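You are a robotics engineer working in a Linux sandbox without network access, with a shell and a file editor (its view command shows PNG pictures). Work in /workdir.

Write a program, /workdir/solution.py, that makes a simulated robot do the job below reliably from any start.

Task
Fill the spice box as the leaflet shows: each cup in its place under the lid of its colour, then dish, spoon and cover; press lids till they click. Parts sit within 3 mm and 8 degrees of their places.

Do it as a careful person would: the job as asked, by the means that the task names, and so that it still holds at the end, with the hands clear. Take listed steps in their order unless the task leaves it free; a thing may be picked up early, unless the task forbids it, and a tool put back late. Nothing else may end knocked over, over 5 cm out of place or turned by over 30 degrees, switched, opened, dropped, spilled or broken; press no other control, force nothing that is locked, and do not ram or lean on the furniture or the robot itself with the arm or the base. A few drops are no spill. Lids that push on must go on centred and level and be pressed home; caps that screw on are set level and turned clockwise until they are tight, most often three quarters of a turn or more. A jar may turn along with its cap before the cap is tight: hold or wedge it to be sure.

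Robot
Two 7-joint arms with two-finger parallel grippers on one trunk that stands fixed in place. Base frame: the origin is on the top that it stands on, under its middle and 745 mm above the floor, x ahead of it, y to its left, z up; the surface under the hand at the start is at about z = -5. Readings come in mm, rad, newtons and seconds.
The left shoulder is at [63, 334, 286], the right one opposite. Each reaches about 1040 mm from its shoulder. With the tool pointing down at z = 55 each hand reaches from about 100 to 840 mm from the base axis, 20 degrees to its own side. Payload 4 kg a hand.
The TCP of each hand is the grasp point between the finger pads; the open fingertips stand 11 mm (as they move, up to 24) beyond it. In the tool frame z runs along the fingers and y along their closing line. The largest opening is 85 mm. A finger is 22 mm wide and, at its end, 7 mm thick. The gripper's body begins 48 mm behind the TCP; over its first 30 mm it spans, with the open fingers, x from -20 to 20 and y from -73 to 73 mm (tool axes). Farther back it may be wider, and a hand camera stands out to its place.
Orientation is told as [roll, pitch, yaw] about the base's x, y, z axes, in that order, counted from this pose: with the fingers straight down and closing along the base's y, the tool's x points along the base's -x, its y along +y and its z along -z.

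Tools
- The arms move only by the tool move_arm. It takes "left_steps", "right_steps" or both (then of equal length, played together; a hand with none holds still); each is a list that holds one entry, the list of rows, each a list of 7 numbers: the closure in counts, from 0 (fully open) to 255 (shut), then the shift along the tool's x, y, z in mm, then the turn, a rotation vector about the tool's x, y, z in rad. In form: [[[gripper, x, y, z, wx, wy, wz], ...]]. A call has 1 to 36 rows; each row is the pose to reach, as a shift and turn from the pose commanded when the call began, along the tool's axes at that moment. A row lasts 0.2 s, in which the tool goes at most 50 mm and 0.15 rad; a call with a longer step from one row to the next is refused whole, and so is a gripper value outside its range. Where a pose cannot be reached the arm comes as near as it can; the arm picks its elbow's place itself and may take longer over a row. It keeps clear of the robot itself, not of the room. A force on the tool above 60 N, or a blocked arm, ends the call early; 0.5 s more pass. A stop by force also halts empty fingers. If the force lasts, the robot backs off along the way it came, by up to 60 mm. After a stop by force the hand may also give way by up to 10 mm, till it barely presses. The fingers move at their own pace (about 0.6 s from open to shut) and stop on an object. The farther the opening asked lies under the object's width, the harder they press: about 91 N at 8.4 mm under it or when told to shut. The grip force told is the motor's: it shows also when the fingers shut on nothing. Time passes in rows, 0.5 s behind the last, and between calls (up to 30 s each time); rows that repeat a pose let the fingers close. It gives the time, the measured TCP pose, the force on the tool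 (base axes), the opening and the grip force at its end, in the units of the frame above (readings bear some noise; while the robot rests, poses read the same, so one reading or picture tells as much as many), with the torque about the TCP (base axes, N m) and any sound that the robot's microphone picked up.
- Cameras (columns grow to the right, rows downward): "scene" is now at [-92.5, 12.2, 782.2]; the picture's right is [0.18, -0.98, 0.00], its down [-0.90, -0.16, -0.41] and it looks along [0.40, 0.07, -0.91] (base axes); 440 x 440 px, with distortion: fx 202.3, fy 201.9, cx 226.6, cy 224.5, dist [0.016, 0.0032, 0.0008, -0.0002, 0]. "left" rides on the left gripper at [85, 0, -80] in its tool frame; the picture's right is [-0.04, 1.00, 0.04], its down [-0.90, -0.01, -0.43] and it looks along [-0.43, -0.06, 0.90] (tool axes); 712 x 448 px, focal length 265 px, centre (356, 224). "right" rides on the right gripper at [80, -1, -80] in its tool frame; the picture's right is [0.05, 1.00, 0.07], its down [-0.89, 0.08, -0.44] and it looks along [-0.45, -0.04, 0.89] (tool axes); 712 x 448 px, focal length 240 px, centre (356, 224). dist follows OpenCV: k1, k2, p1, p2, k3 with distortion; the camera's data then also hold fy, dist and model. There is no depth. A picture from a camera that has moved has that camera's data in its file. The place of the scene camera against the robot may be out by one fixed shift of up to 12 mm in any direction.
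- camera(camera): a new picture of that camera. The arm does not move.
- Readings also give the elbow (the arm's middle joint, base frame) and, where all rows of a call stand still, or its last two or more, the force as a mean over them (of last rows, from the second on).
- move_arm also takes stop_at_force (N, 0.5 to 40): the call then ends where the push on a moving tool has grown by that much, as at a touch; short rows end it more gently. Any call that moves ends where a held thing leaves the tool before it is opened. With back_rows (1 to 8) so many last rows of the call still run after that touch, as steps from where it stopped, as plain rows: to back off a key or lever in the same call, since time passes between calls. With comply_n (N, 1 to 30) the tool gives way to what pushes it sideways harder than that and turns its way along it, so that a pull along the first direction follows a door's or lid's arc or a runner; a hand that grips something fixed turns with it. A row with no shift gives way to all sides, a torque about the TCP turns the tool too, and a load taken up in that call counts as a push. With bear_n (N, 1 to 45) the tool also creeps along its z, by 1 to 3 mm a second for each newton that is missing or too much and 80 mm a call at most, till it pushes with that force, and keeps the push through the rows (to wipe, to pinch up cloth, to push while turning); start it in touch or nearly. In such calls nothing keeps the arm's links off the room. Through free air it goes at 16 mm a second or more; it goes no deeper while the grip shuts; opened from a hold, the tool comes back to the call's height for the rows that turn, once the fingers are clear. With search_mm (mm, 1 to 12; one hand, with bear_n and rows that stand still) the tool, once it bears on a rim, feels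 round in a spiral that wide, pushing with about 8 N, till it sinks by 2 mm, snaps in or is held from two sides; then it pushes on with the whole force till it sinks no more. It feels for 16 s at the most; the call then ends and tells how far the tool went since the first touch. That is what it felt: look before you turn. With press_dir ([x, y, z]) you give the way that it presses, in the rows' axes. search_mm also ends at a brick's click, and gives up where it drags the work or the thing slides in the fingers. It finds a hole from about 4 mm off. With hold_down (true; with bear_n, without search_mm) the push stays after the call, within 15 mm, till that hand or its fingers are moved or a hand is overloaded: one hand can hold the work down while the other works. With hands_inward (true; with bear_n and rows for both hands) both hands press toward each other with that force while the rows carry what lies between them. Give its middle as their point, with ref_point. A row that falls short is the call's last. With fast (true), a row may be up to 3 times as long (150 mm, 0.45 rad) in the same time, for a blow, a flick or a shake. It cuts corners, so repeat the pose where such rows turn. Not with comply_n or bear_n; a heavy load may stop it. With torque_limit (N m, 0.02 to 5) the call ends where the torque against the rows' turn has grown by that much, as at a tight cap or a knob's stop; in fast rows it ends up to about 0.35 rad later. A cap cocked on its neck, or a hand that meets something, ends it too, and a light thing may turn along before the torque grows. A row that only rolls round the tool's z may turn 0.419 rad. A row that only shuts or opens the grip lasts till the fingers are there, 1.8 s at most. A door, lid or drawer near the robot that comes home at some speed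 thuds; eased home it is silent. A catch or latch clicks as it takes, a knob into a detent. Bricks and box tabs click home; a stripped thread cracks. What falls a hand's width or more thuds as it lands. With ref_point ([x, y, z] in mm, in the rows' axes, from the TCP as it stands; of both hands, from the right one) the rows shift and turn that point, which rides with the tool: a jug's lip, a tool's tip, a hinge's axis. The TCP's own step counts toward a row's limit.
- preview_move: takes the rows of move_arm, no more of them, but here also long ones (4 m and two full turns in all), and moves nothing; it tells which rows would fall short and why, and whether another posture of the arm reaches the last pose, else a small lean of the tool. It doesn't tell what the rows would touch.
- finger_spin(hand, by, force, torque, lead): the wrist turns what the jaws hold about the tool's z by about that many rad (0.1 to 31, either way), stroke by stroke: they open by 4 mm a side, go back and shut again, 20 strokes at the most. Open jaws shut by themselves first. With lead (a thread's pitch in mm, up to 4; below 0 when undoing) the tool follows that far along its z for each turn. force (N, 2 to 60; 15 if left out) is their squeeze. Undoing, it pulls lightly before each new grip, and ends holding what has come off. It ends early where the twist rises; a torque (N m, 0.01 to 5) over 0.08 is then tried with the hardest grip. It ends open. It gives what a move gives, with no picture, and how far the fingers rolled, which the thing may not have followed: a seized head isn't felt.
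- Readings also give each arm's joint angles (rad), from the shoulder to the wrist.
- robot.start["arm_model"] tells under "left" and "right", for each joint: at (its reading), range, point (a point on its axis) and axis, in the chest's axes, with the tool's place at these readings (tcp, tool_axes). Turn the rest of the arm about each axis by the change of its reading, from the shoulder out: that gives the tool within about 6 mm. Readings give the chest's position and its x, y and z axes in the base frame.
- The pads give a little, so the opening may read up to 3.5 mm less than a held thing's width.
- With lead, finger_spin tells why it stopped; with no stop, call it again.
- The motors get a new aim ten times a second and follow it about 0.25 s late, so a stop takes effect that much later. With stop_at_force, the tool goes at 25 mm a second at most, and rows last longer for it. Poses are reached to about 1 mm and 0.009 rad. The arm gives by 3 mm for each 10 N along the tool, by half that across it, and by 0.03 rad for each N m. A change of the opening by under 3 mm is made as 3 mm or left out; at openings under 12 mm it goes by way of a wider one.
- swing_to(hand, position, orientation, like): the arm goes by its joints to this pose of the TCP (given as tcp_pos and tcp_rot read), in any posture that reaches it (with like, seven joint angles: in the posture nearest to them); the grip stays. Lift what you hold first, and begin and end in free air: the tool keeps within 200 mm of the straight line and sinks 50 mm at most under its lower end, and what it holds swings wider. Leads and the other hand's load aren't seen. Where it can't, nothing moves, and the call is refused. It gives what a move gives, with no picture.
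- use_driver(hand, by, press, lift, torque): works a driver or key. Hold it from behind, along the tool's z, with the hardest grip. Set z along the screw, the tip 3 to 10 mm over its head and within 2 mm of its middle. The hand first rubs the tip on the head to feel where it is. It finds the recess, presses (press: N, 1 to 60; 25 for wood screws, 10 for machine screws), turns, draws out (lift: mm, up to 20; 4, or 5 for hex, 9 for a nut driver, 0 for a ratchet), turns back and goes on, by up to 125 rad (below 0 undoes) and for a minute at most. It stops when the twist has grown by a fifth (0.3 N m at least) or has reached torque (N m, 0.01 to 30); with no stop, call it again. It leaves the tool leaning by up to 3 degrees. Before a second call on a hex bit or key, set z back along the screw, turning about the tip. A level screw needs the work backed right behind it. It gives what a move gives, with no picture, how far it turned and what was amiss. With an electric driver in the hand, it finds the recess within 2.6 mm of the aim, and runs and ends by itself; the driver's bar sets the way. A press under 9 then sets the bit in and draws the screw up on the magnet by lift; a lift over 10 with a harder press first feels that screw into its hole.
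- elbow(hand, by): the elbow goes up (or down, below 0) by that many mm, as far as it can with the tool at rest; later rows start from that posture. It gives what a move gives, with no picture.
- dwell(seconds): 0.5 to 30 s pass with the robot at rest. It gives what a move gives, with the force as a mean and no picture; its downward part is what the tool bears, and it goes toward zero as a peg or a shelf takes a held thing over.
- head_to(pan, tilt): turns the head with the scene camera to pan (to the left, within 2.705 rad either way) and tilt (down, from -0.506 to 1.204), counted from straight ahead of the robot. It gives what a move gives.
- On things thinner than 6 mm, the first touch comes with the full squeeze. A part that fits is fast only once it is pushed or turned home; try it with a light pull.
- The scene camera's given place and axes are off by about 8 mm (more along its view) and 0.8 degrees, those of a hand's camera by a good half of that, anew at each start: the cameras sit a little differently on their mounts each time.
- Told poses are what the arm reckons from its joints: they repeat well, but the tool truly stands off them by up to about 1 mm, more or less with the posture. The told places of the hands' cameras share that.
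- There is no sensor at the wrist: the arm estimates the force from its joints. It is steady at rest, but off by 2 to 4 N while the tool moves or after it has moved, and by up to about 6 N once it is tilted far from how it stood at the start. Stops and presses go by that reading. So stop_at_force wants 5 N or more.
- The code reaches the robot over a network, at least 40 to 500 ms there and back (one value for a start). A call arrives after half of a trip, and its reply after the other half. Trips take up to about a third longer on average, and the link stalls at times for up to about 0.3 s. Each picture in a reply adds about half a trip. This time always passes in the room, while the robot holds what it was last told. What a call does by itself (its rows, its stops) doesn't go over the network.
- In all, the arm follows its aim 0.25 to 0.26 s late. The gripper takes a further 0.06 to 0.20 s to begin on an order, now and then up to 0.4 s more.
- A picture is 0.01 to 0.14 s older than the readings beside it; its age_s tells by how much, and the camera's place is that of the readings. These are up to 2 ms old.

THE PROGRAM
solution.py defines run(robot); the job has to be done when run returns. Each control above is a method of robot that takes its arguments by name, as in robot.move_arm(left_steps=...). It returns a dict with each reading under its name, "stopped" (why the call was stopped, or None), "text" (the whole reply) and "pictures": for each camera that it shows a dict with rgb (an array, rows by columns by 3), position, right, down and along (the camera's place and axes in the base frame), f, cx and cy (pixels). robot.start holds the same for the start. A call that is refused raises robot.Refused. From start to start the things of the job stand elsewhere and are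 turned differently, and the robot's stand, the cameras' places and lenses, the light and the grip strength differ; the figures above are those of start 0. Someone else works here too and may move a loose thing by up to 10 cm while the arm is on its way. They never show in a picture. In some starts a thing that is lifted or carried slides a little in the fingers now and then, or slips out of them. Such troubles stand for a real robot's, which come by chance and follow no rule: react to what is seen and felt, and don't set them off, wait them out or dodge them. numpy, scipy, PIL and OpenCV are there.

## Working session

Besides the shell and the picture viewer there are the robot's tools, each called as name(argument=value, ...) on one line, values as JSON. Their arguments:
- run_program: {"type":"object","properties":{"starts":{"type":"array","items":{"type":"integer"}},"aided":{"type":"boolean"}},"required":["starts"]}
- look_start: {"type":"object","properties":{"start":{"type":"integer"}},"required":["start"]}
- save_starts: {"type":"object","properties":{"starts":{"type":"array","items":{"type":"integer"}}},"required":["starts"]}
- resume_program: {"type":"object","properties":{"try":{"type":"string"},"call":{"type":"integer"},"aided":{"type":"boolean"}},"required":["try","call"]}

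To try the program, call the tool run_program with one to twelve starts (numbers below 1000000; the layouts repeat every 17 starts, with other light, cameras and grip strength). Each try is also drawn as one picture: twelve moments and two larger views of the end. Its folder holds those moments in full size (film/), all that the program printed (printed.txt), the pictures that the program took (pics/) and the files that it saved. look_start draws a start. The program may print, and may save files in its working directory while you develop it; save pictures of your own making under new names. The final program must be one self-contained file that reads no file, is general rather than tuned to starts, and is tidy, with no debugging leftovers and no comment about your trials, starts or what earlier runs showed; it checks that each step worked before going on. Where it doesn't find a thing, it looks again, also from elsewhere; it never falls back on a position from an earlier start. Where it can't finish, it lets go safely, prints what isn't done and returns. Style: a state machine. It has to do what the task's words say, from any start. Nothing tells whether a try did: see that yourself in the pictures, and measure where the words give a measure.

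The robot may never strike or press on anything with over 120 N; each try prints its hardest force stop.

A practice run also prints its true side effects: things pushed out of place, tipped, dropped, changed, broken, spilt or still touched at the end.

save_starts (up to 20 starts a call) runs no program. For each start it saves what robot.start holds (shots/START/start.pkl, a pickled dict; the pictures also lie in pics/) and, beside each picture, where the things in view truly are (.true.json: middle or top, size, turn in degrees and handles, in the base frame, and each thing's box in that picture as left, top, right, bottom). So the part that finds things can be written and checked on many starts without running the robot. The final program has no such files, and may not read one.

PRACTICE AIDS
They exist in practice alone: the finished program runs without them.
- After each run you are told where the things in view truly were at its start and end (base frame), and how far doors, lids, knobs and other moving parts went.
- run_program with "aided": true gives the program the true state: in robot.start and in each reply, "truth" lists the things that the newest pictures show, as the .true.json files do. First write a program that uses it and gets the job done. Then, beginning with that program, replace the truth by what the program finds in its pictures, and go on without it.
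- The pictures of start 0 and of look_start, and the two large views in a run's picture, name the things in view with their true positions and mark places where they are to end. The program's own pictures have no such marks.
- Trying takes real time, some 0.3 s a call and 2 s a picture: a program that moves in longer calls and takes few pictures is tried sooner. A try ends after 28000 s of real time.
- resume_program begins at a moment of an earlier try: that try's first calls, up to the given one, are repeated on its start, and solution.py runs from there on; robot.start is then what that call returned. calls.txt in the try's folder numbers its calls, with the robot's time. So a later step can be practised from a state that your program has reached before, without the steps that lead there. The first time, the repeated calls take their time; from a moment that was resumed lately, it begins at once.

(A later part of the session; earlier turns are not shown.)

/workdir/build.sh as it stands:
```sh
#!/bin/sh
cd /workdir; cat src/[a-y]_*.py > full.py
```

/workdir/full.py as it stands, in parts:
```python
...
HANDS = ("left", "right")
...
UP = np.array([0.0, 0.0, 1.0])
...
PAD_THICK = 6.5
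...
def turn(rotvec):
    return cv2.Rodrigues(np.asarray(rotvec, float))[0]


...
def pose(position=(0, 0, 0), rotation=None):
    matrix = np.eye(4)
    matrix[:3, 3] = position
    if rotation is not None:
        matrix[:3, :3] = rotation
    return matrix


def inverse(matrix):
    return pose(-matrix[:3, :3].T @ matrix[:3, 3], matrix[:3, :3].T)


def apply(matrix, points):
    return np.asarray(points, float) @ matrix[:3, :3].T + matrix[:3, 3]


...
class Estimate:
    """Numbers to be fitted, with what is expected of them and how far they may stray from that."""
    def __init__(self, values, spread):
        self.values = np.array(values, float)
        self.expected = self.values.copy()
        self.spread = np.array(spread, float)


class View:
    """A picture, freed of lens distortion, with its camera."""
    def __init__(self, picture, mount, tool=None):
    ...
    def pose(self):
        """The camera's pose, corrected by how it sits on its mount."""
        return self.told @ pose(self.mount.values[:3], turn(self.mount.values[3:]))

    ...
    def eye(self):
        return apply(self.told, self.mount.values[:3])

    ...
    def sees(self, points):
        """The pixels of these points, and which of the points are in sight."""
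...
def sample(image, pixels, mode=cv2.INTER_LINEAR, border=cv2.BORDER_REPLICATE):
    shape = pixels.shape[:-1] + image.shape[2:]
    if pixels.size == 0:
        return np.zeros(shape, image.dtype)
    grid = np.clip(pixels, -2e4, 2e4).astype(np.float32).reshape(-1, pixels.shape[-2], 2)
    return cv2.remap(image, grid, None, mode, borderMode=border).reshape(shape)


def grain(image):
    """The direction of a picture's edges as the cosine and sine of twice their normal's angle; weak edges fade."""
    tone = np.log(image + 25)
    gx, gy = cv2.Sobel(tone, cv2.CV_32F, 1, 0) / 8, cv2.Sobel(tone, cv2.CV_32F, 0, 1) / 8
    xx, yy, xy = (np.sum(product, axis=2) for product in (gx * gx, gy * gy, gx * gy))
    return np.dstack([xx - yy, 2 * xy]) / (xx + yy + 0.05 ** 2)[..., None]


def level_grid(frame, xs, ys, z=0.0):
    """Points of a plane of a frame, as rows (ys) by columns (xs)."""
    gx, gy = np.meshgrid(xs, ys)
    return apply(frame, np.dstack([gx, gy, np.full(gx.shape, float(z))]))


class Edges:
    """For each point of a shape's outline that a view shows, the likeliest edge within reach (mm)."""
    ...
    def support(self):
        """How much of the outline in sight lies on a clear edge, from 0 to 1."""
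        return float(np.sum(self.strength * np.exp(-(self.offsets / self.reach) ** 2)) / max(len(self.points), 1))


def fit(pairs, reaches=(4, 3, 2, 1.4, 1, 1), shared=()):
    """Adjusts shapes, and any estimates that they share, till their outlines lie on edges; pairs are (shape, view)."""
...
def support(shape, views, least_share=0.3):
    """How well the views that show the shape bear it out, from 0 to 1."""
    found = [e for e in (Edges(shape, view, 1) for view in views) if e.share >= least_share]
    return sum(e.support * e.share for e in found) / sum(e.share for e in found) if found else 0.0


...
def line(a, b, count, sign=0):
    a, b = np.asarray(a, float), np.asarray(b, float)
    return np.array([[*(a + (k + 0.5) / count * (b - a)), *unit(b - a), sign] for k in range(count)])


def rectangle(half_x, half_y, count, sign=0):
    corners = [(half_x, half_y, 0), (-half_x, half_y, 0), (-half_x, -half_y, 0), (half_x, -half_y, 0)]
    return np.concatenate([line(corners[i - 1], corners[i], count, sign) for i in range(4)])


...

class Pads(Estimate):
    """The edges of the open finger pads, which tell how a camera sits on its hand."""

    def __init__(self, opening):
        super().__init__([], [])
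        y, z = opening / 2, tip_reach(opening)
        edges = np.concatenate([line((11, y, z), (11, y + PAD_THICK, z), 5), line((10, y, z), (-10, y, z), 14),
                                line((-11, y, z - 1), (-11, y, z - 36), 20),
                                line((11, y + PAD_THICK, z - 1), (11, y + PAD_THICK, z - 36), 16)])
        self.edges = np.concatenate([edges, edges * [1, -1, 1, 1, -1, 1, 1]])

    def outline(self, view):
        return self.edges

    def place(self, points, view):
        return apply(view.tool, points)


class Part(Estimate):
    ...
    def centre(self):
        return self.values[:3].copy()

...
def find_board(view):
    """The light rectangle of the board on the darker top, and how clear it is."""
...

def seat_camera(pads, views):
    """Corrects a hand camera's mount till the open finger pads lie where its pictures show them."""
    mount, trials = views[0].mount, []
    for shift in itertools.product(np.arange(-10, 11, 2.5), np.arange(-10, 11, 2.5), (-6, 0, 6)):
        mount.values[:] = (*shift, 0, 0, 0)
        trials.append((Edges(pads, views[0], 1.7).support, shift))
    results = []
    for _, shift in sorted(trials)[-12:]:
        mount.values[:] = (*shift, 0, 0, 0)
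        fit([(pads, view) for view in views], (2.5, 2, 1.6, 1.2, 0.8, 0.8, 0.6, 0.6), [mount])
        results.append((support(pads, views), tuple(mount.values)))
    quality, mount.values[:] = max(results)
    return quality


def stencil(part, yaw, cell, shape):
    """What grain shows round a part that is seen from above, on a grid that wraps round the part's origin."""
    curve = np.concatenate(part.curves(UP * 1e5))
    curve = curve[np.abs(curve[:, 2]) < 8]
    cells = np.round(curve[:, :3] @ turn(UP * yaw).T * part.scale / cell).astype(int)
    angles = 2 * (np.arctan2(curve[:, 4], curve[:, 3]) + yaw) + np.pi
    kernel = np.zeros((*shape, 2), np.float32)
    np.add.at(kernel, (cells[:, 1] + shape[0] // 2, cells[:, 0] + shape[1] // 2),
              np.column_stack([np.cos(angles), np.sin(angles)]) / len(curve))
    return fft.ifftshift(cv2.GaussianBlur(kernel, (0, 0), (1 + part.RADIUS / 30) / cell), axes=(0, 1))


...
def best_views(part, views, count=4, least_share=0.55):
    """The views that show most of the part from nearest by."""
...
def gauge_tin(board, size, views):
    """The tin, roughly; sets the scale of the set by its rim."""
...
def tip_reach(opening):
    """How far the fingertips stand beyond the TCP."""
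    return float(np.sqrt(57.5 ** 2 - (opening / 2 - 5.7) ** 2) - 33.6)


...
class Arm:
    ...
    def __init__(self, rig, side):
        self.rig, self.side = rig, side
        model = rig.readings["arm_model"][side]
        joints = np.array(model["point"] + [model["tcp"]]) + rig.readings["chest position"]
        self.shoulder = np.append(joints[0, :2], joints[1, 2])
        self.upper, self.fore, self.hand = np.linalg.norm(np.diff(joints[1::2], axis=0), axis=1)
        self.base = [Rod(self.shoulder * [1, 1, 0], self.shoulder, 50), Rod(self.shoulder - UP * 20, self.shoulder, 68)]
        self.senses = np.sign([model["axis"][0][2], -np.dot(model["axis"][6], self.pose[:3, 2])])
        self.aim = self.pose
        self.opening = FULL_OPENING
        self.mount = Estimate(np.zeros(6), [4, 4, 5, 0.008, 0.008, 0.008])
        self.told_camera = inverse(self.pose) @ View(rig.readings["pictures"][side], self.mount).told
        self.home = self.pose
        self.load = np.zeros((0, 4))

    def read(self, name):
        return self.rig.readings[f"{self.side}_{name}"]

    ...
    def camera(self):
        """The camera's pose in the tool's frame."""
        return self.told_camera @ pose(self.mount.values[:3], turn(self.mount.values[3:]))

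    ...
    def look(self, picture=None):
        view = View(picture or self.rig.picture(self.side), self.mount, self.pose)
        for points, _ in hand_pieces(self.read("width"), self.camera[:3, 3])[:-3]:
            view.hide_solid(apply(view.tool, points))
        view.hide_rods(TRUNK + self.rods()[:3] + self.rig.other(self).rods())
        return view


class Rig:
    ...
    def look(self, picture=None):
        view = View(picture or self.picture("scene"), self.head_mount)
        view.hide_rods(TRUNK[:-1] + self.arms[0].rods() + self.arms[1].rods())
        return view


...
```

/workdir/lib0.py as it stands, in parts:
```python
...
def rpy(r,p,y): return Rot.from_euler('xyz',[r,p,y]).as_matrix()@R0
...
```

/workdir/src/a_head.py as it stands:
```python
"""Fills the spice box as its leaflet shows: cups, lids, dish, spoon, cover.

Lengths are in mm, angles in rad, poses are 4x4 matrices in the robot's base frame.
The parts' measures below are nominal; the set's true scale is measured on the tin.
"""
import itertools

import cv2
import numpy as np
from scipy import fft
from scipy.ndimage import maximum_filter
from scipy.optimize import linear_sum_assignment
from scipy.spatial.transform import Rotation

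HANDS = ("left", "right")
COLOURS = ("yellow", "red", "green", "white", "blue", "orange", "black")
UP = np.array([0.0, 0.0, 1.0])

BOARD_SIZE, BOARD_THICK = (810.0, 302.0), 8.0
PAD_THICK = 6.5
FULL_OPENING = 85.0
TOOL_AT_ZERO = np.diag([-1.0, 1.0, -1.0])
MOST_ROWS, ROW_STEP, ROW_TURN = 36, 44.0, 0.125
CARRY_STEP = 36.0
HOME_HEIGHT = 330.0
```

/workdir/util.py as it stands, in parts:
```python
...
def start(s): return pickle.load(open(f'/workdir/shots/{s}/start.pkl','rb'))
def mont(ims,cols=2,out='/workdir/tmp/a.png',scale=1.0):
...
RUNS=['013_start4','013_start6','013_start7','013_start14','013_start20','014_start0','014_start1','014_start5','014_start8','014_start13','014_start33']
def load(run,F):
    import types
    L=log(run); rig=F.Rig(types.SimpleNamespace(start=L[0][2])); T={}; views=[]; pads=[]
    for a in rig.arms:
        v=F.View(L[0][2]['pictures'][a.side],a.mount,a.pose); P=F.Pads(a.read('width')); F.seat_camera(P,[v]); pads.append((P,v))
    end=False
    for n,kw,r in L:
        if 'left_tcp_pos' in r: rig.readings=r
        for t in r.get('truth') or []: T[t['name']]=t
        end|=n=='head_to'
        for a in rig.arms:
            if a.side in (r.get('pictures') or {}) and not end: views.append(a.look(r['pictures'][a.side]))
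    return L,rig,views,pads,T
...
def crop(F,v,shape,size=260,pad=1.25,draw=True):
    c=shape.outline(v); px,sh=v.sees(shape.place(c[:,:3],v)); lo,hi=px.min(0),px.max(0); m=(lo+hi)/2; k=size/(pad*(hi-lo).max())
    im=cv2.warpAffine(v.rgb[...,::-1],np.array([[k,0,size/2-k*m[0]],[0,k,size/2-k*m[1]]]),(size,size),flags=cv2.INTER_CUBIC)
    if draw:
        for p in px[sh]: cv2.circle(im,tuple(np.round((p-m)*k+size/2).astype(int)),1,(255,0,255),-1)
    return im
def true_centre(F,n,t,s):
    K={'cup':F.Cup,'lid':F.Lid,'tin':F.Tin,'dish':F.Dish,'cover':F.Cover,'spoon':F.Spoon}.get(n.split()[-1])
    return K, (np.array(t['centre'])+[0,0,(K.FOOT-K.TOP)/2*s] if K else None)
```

View /workdir/tmp/a.png

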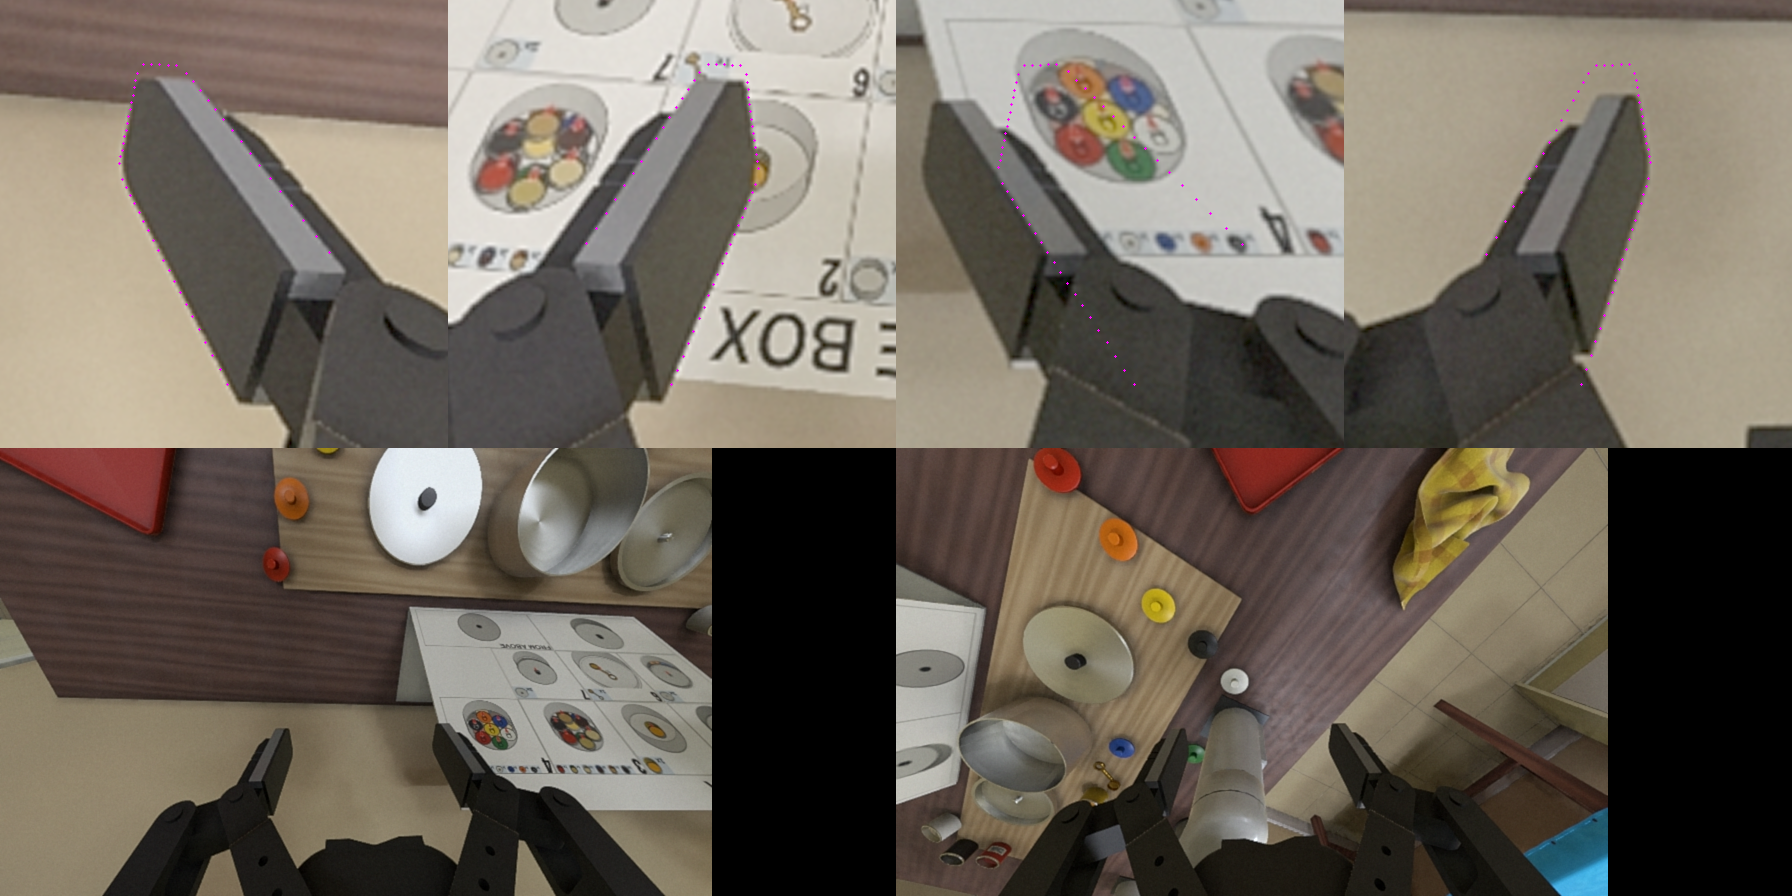

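```bash
cd /workdir && cat > t7.py <<'E'
from util import *
import full as F
from full import *
out=[]
for run in RUNS+['012_start3']:
    L,rig,views,pads,T=load(run,F)
    s=T['spice tin']['size'][0]/162; size=Estimate([s],[.002]); parts=[]
    for n,t in T.items():
        K,c=true_centre(F,n,t,s)
        if K and K is not Spoon and t['tilt']==0:
            p=K(size,c); p.spread[:]=[.4,.4,.4,0,0,0]; parts.append(p)
    for a in rig.arms:
        vs=[v for v in views if v.mount is a.mount]
        if len(vs)<4: continue
        pairs=[(p,v) for p in parts for v in vs if Edges(p,v,1).share>.7 and np.linalg.norm(p.centre-v.eye)<520]
        m0=a.mount.values.copy(); res=[]
        for init in (m0,np.zeros(6),[0,0,12,0,0,0]):
            a.mount.values[:]=init
            fit(pairs,(10,8,6,5,4,3,3,2,2,1.4,1,1),[a.mount]); res.append((np.mean([support(p,[v]) for p,v in pairs]),tuple(a.mount.values)))
            if res[-1][0]>.55: break
        q,a.mount.values[:]=max(res)
        print(run,a.side,round(q,2),(a.mount.values*[1,1,1,57,57,57]).round(1),(a.mount.values-m0)[:3].round(1),a.camera[:3,3].round(1))
        out.append((a.camera,vs[0].focal,np.mean([v.rgb for v in vs],0).astype(np.uint8),a.told_camera))
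pickle.dump(out,open('tmp/cams.pkl','wb'))
E
python t7.py; cat > t8.py <<'E'
from util import *
import full as F
from full import *
ims=[]
def mk(C,f,im,m=None): return View(dict(rgb=im,f=f[0],cx=356,cy=224,position=C[:3,3],right=C[:3,0],down=C[:3,1],along=C[:3,2]),m or Estimate(np.zeros(6),np.ones(6)),np.eye(4))
if __name__=='__main__':
  for C,f,im,_ in pickle.load(open('tmp/cams.pkl','rb'))[::2][:8]:
    v=mk(C,f,im)
    for half in (0,1):
        Q=Pads(85.1); n=len(Q.edges)//2; Q.edges=Q.edges[n*half:n*half+n]; im=crop(F,v,Q,400,1.3)[:,50:350]; ims.append((255*(im/255.)**.6).astype(np.uint8))
  mont(ims[:12],6)
E
python t8.py
```

```text
013_start4 left 0.66 [3.2 4.9 4.7 0.3 0.5 0. ] [-0.8  0.1  0. ] [ 74.7   8.5 -76.2]
013_start4 right 0.65 [-0.9  1.1 -9.7 -0.  -0.3 -0. ] [ 0.8 -0.6  0.6] [ 83.5   4.7 -88. ]
013_start6 left 0.69 [-3.7  1.6  0.7  0.2  0.   0.3] [-0.1 -0.2  0.6] [ 74.4  -5.  -81. ]
013_start6 right 0.56 [  0.5  -2.2 -18.1  -0.4  -0.5  -0.1] [  7.5  -9.5 -17.4] [ 84.7  -4.1 -87.5]
013_start7 left 0.72 [-0.2  2.2  3.1  0.3  0.1 -0.3] [-0.2  0.1 -0.4] [ 73.8  -5.8 -77.5]
013_start7 right 0.63 [-0.2 -3.3  2.1  0.1  0.  -0.3] [-0.  -0.2  0.2] [ 79.4  -5.2 -71.7]
013_start14 left 0.7 [-0.8  1.4 -8.4  0.4 -0.2 -0.1] [ 0.   0.8 -0.1] [ 85.2  -0.2 -91.6]
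013_start14 right 0.54 [ 1.7  4.2  3.9 -0.   0.3 -0.2] [-0.5 -0.5  0.4] [ 71.9   4.8 -74.9]
013_start20 left 0.77 [-3.3  3.1  0.2 -0.3  0.3 -0.1] [-0.6 -0.8  0.7] [ 73.7  -8.2 -83.3]
013_start20 right 0.71 [-2.2 -2.5  1.1 -0.   0.   0.1] [-0.1 -0.5  0.9] [ 82.5  -6.6 -78.4]
014_start0 left 0.65 [ 0.  -1.3 12.2  0.2  0.5 -0.5] [-0.4 -4.1  8.8] [ 80.2   0.2 -69. ]
014_start0 right 0.57 [ -0.3  -1.1 -11.3  -0.1  -0.3  -0.2] [ 0.3 -0.9  0.4] [ 84.4  -0.6 -87.9]
014_start1 left 0.66 [ 0.4  5.8 -2.6  0.2  0.  -0.1] [-0.1  0.3 -0.7] [ 80.9  -2.3 -88. ]
014_start1 right 0.59 [ 0.5 -0.6 -5.6  0.3  0.   0.2] [ 0.4  0.4 -0.6] [ 80.4  -0.3 -85.8]
014_start5 left 0.72 [ 2.4 -2.3 -2.9  0.2  0.5  0. ] [-0.6  0.8 -1.5] [ 82.2   8.2 -84.1]
014_start5 right 0.61 [ -0.6   5.8 -11.3   0.1  -0.1   0.2] [0.3 0.2 0.3] [ 81.3  -4.7 -91.9]
014_start8 left 0.64 [ 3.   3.2  5.6 -0.6  0.4  0.1] [-0.4 -0.8 -0.3] [ 69.6   5.8 -75.3]
014_start8 right 0.61 [ 0.5 -1.7  2.  -0.5  0.4  0.1] [-0.3 -1.2  0.2] [ 81.3   0.9 -76.3]
014_start13 left 0.66 [ 2.5 -1.  -1.7  0.2  0.1 -0.5] [-0.3 -0.2  0.5] [ 83.5   3.7 -77.7]
014_start13 right 0.53 [ 1.6  5.   0.9  0.5 -0.3 -0.2] [ 0.5  0.7 -0.6] [ 72.5   5.3 -82.5]
014_start33 left 0.7 [-5.2 -2.7  0.9 -0.2 -0.1 -0.1] [-0.2 -1.   0.1] [ 78.3   1.5 -79.3]
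014_start33 right 0.64 [-0.6 -1.8  0.8  0.1  0.2 -0.4] [-0.7  0.2 -0.2] [ 74.9   4.9 -75.2]
012_start3 right 0.66 [  0.2   3.6 -14.8   0.4  -0.   -0.1] [ 0.6  0.7 -1.1] [ 81.    6.9 -93.7]
```

View /workdir/tmp/a.png

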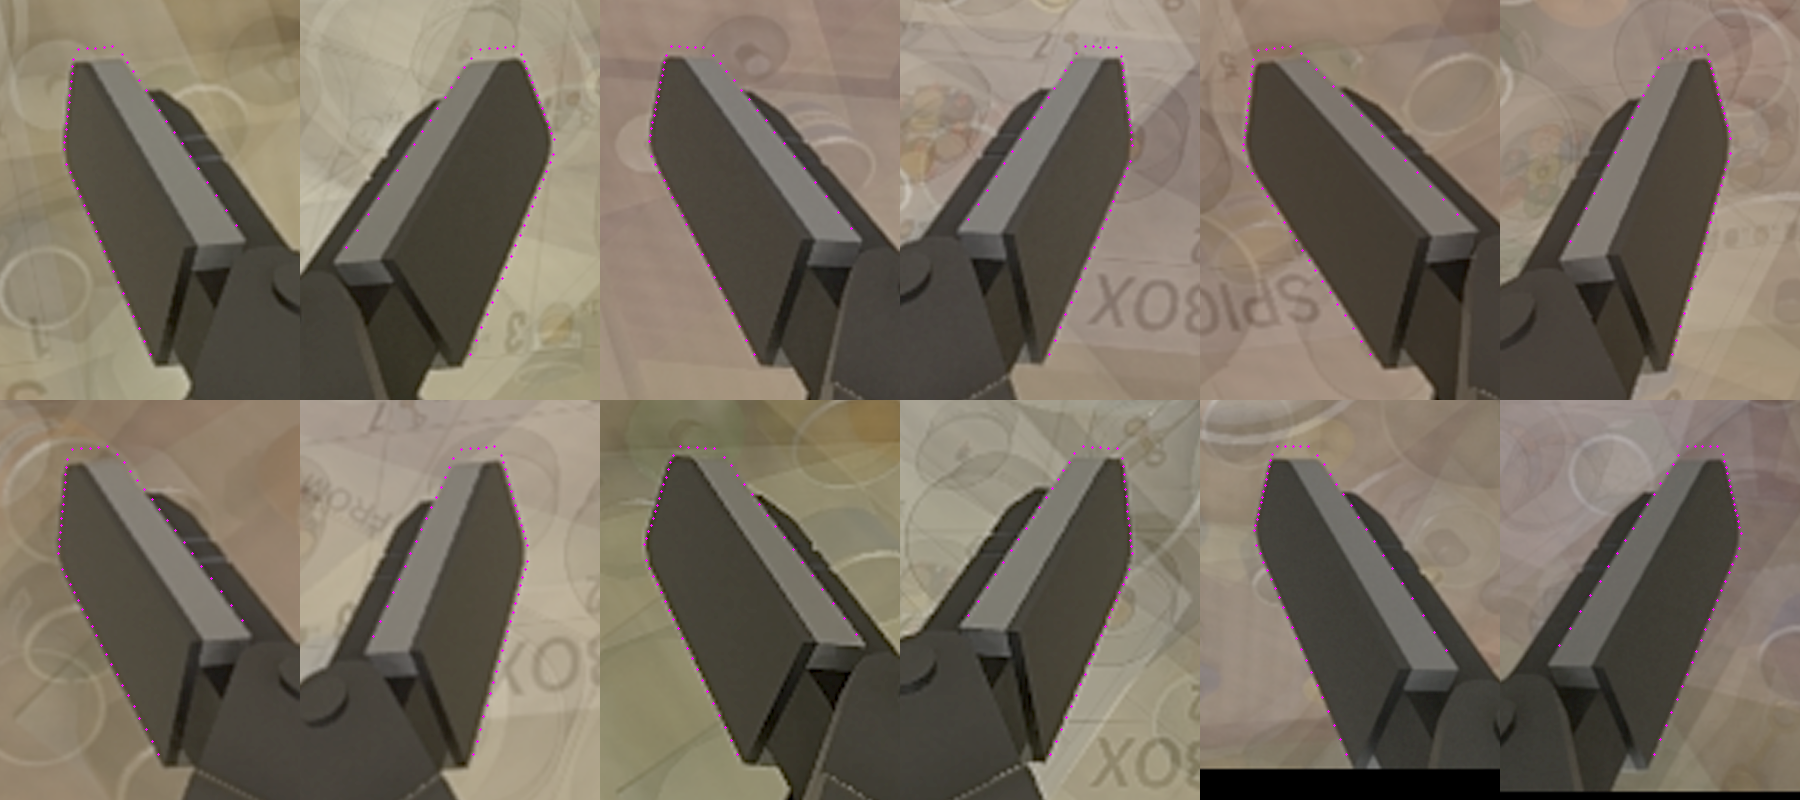

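```bash
cd /workdir && cat > t9.py <<'E'
from t8 import *
cams=pickle.load(open('tmp/cams.pkl','rb'))
y,z=42.5,10.6
# a, b, count, direction to adjust
E=[[(11,y+.5,z-1.5),(11,y+5.5,z-1.5),6,(0,0,1)],[(9,y,z),(-9,y,z),12,(0,0,1)],[(-11,y,z-3),(-11,y,z-35),16,(0,1,0)],[(11,y+6.5,z-10),(11,y+6.5,z-35),12,(0,1,0)],
[(11,y+1.5,z-3),(11,y+1.5,z-35),14,(0,1,0)],[(11,y+2,z-37.5),(11,y+6,z-37.5),6,(0,0,1)],[(-11,y+.5,z-37.5),(-11,y+3.5,z-37.5),4,(0,0,1)],[(9,y,z-37.5),(-9,y,z-37.5),10,(0,0,1)]]
for a,b,n,d in E:
    R=[]
    for C,f,im,_ in cams:
        v=mk(C,f,im); Q=Pads(85); Estimate.__init__(Q,[0],[3]); e=line(a,b,n); Q.edges=np.concatenate([e,e*[1,-1,1,1,-1,1,1]])
        Q.place=lambda p,view: p+Q.values[0]*np.array(d)*np.column_stack([np.ones(len(p)),np.sign(p[:,1]),np.ones(len(p))])
        fit([(Q,v)],(1.2,1,.8,.6,.6)); R.append([Q.values[0],support(Q,[v])])
    R=np.array(R); print(a,b,d,np.percentile(R[:,0],[10,25,50,75,90]).round(2),np.percentile(R[:,1],[10,50]).round(2))
E
python t9.py
```

```text
(11, 43.0, 9.1) (11, 48.0, 9.1) (0, 0, 1) [-2.27 -1.95 -1.45 -1.18 -0.57] [0.39 0.68]
(9, 42.5, 10.6) (-9, 42.5, 10.6) (0, 0, 1) [-0.6  -0.34  0.01  0.29  0.5 ] [0.69 0.83]
(-11, 42.5, 7.6) (-11, 42.5, -24.4) (0, 1, 0) [0.02 0.07 0.17 0.27 0.33] [0.76 0.95]
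(11, 49.0, 0.5999999999999996) (11, 49.0, -24.4) (0, 1, 0) [0.05 0.08 0.19 0.38 0.44] [0.75 0.88]
(11, 44.0, 7.6) (11, 44.0, -24.4) (0, 1, 0) [-0.22 -0.05  0.06  0.15  0.22] [0.75 0.93]
(11, 44.5, -26.9) (11, 48.5, -26.9) (0, 0, 1) [-0.42 -0.05  0.29  0.69  0.93] [0.86 0.92]
(-11, 43.0, -26.9) (-11, 46.0, -26.9) (0, 0, 1) [-0.2   0.21  0.45  0.91  1.09] [0.47 0.74]
(9, 42.5, -26.9) (-9, 42.5, -26.9) (0, 0, 1) [-0.65 -0.11  0.28  0.49  0.75] [0.55 0.72]
```

```bash
cd /workdir && python - <<'E'
s=open('src/d_shapes.py').read()
s=s.replace(s[s.index("        y, z = opening / 2, tip_reach(opening)"):s.index("        self.edges = np.concatenate([edges,")],'''        y, tip = opening / 2 + 0.1, tip_reach(opening)
        heel = tip - 37.2
        edges = np.concatenate([
            line((9, y, tip), (-9, y, tip), 12), line((9, y, heel), (-9, y, heel), 10),
            line((-11, y, tip - 3), (-11, y, heel + 2), 16), line((-11, y + 0.5, heel), (-11, y + 3.5, heel), 4),
            line((11, y + 1.4, tip - 3), (11, y + 1.4, heel + 2), 14), line((11, y + 2, heel), (11, y + 6, heel), 8),
            line((11, y + PAD_THICK, tip - 10), (11, y + PAD_THICK, heel + 2), 12)])
''')
open('src/d_shapes.py','w').write(s)
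s=open('src/e_find.py').read()
s=s.replace(s[s.index("def seat_camera("):s.index("def stencil(")],'''def seat_camera(pads, view):
    """Corrects a hand camera's mount till the open finger pads lie where its picture shows them."""
    mount, field = view.mount, cv2.GaussianBlur(grain(view.smooth), (0, 0), 1.5)
    shifts = np.array(list(itertools.product(np.arange(-15, 16, 1.0), np.arange(-15, 16, 1.5), np.arange(-26, 27, 2.0))))
    local = [apply(inverse(view.told) @ view.tool, pads.edges[:, :3] + step * pads.edges[:, 3:6]) - shifts[:, None]
             for step in (0, 0.2)]
    pixels, ahead = (points[..., :2] / points[..., 2:] * view.focal + view.centre for points in local)
    angles = 2 * np.arctan2(*(ahead - pixels).T[::-1]).T
    seen = sample(field, pixels)
    results = []
    for shift in shifts[np.argsort(np.sum(seen[..., 0] * np.cos(angles) + seen[..., 1] * np.sin(angles), axis=1))[:15]]:
        mount.values[:] = (*shift, 0, 0, 0)
        fit([(pads, view)], (1.5, 1.2, 0.8, 0.6, 0.6), [mount])
        results.append((Edges(pads, view, 0.5).support, tuple(mount.values)))
    quality, mount.values[:] = max(results)
    return quality


''')
open('src/e_find.py','w').write(s)
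s=open('util.py').read().replace("F.seat_camera(P,[v])","F.seat_camera(P,v)"); open('util.py','w').write(s)
E
sh build.sh; cat > t3.py <<'E'
from t8 import *
from lib0 import rpy
import time
M=[]
for s in range(37):
  d=start(s)
  for h in HANDS:
    T=pose(d[h+'_tcp_pos'],rpy(*d[h+'_tcp_rot']))
    v=View(d['pictures'][h],Estimate(np.zeros(6),[4,4,8,.006,.006,.006]),T)
    P=Pads(d[h+'_width']); t=time.time(); q=seat_camera(P,v); t=time.time()-t
    M.append([*v.mount.values[:3],q])
M=np.array(M); print(M.mean(0).round(2),M.std(0).round(2),M.min(0).round(2),M.max(0).round(2),t,np.sort(M[:,3])[:8])
D=[]
for C,f,im,told in pickle.load(open('tmp/cams.pkl','rb')):
    v=mk(told,f,im,Estimate(np.zeros(6),[4,4,8,.006,.006,.006])); q=seat_camera(Pads(85.1),v)
    D.append(np.r_[apply(v.pose@inverse(C),[0,0,25])-[0,0,25],q])
print(np.median(D,0).round(2),np.percentile(np.abs(D),80,axis=0).round(2))
E
python t3.py; sed -i 's/\[4, 4, 5, 0.008, 0.008, 0.008\]/[4, 4, 8, 0.006, 0.006, 0.006]/' src/g_arm.py; sh build.sh
cat > t10.py <<'E'
from util import *
import full as F
from full import *
ims=[]
for run in RUNS:
    L,rig,views,pads,T=load(run,F)
    if 'spice box leaflet' not in T: continue
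    t=T['spice box leaflet']; b=T.get('spice box board'); print(t['centre'],t['size'],t['yaw'],t['foot_top_z'],b and (b['centre'],b['size'],b['yaw']))
    fr=pose(t['centre'],turn(UP*np.radians(t['yaw'])))@pose(rotation=turn([np.radians(55),0,0]))
    v=views[-1]; px,sh=v.sees(level_grid(fr,np.arange(-230,230,.5),np.arange(180,-180,-.5))); ims.append(sample(v.rgb,px,cv2.INTER_CUBIC)[...,::-1])
mont(ims[:4],2)
E
python t10.py
```

```text
[-0.33  0.18 -0.65  0.85] [2.72 2.79 6.6  0.03] [ -7.11  -6.89 -20.91   0.76] [ 5.59  7.07 12.38  0.89] 0.43193769454956055 [0.75607909 0.75854085 0.79215131 0.79436351 0.7952584  0.79621983 0.79632339 0.79661987]
[-0.21 -0.02 -0.3   0.88] [0.35 0.26 0.72 0.89]
[582.0, -205.0, 129.0] [420.0, 193.0, 265.0] -87.0 [-4.0, 261.0] ([320.0, -305.0, 0.0], [827.0, 303.0, 8.0], -87.0)
[632.0, -228.0, 130.0] [420.0, 193.0, 265.0] -84.0 [-3.0, 263.0] None
[625.0, 28.0, 128.0] [420.0, 193.0, 265.0] -95.0 [-5.0, 260.0] ([355.0, 38.0, -1.0], [844.0, 307.0, 8.0], -95.0)
[627.0, 133.0, 132.0] [420.0, 193.0, 265.0] -92.0 [0.0, 265.0] None
[619.0, -35.0, 125.0] [420.0, 193.0, 265.0] -84.0 [-8.0, 258.0] ([356.0, -65.0, -4.0], [859.0, 299.0, 8.0], -84.0)
[628.0, 128.0, 127.0] [420.0, 193.0, 265.0] -82.0 [-5.0, 260.0] ([361.0, 93.0, -1.0], [819.0, 296.0, 8.0], -84.0)
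[656.0, 119.0, 125.0] [420.0, 193.0, 265.0] -134.0 [-7.0, 258.0] None
```

View /workdir/tmp/a.png

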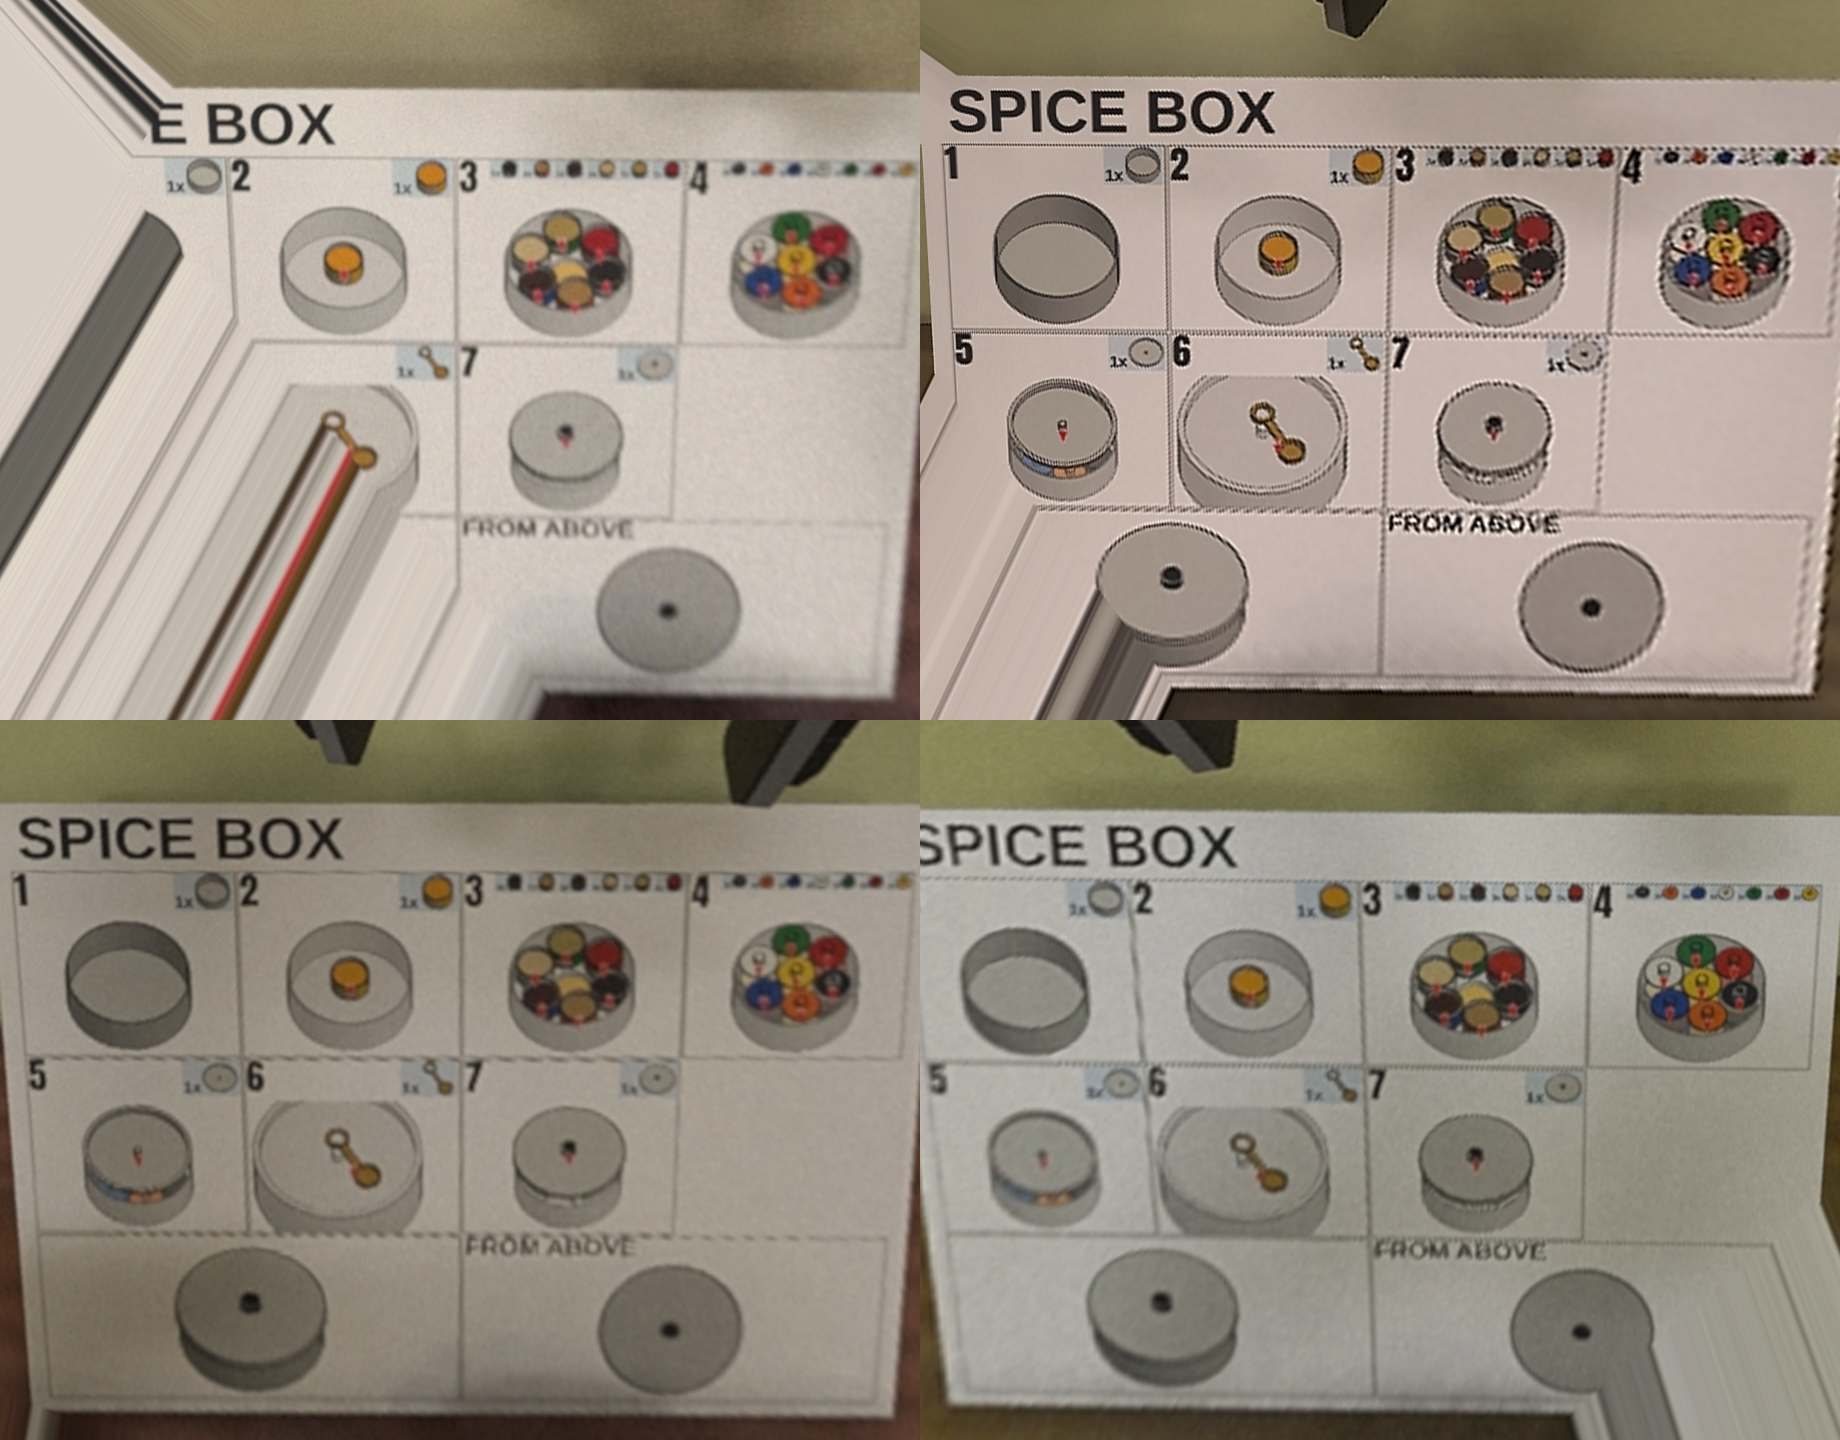

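```bash
cd /workdir && python - <<'E'
s=open('src/d_shapes.py').read()
s=s.replace('''class Pads(''','''class Leaflet(Estimate):
    """The leaning sheet: x, y, z of the middle of its lower edge, the bearing of its back, and its slope."""

    def __init__(self, place, facing):
        super().__init__([*place, facing, LEAFLET_SLOPE], [30, 30, 2, 0.08, 0.05])

    @property
    def stand(self):
        return pose(self.values[:3], turn(UP * self.values[3]))

    @property
    def frame(self):
        """x runs to the reader's right and y up the sheet, from its middle."""
        return (self.stand @ pose(rotation=turn(-UP * np.pi / 2) @ turn([self.values[4], 0, 0]))
                @ pose((0, LEAFLET_SIZE[1] / 2, 0)))

    def outline(self, view):
        return rectangle(LEAFLET_SIZE[0] / 2, LEAFLET_SIZE[1] / 2, 30)

    def place(self, points, view=None):
        return apply(self.frame, points)


class Pads(''')
open('src/d_shapes.py','w').write(s)
s=open('src/e_find.py').read()
s=s.replace('''def seat_camera(''','''def find_leaflet(board, views):
    """The sheet that stands behind the board, and its support."""
    trials = []
    for back, aside in itertools.product((20, 60), range(-150, 151, 30)):
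        leaflet = Leaflet(apply(board.frame, (board.values[4] / 2 + back, aside, -BOARD_THICK)), board.values[3])
        fit([(leaflet, view) for view in views], (20, 14, 10, 6, 4, 2))
        trials.append((support(leaflet, views, 0.1), leaflet))
    return max(trials, key=lambda trial: trial[0])


def seat_camera(''')
open('src/e_find.py','w').write(s)
s=open('src/a_head.py').read()
s=s.replace("PAD_THICK","LEAFLET_SIZE, LEAFLET_SLOPE = (420.0, 297.0), 1.1\nPAD_THICK")
open('src/a_head.py','w').write(s)
E
cat > t10.py <<'E'
from util import *
import full as F,time
from full import *
ims=[];acc=0;W=0
for run in RUNS:
    L,rig,views,pads,T=load(run,F)
    rig.readings=L[0][2]; board,q=find_board(rig.look(L[0][2]['pictures']['scene'])); size=Estimate([1.],[.05])
    tin=gauge_tin(board,size,views)
    fit([(tin,v) for v in best_views(tin,views,9)]+pads*3,(8,6,5,4,3,3,2,2,1.4,1),[size]+[a.mount for a in rig.arms])
    board.values[2]=tin.centre[2]-70*tin.scale; fit([(board,v) for v in views],(30,24,18,12,8,5,3,2)); t0=time.time()
    q,lf=find_leaflet(board,views[:2]+views[-2:]); print(run,board.values.round(2),round(support(board,views,.1),2),'|',round(q,2),lf.values.round(3),apply(inverse(board.frame),lf.values[:3]).round(),round(time.time()-t0,1))
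    for v in views[:2]+views[-1:]:
        px,sh=v.sees(level_grid(lf.frame,np.arange(-220,220,.25),np.arange(160,-160,-.25))); acc=acc+sample(v.rgb,px,cv2.INTER_CUBIC)[...,::-1]*sh[...,None].astype('f4'); W=W+sh[...,None]*1
cv2.imwrite('tmp/a.png',(acc/np.maximum(W,1)).astype(np.uint8))
E
sh build.sh; python t10.py
```

```text
013_start4 [332.05 -85.16  -1.8    0.06 296.87 799.51] 0.7 | 0.78 [503.072 -33.08   -2.336   0.024   1.04 ] [174.  41.  -1.] 1.8
013_start6 [ 333.52 -136.96    5.16   -0.06  295.65  840.42] 0.6 | 0.85 [ 501.951 -141.004    6.695   -0.06     1.041] [168.   6.   2.] 1.8
013_start7 [341.66 -77.75   4.24   0.   297.15 821.91] 0.67 | 0.76 [514.585 -64.612   5.011   0.003   1.033] [173.  12.   1.] 1.7
013_start14 [ 320.84 -305.01    4.09    0.06  302.91  826.56] 0.58 | 0.77 [ 486.151 -208.841    6.323    0.041    1.035] [170.  87.   2.] 1.8
013_start20 [ 365.9  -280.22    5.62    0.12  306.8   850.37] 0.66 | 0.78 [ 536.538 -237.395    5.222    0.098    1.048] [175.  22.  -0.] 1.7
014_start0 [354.65  37.47   2.89  -0.09 306.72 842.47] 0.73 | 0.77 [527.933  36.286   1.464  -0.092   1.044] [173.  14.  -1.] 1.7
014_start1 [373.36 127.67   7.11  -0.02 325.3  793.47] 0.39 | 0.38 [535.294 132.471   3.722  -0.046   1.036] [162.   9.  -3.] 1.6
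014_start5 [358.53 -89.05  -0.16   0.11 298.93 810.79] 0.61 | 0.82 [521.99  -45.035   1.591   0.113   1.037] [167.  25.   2.] 1.6
014_start8 [359.82  94.09   1.29   0.11 296.35 820.16] 0.6 | 0.73 [531.181 114.499   0.406   0.14    1.047] [173.   2.  -1.] 1.7
014_start13 [362.17 -42.87   1.7    0.06 296.59 803.39] 0.62 | 0.66 [533.217  20.94   -1.067   0.018   1.054] [174.  54.  -3.] 1.7
014_start33 [421.17 263.4    0.59  -0.74 307.4  811.93] 0.61 | 0.77 [586.331 185.438   1.602  -0.766   1.037] [174.  54.   1.] 1.7
```

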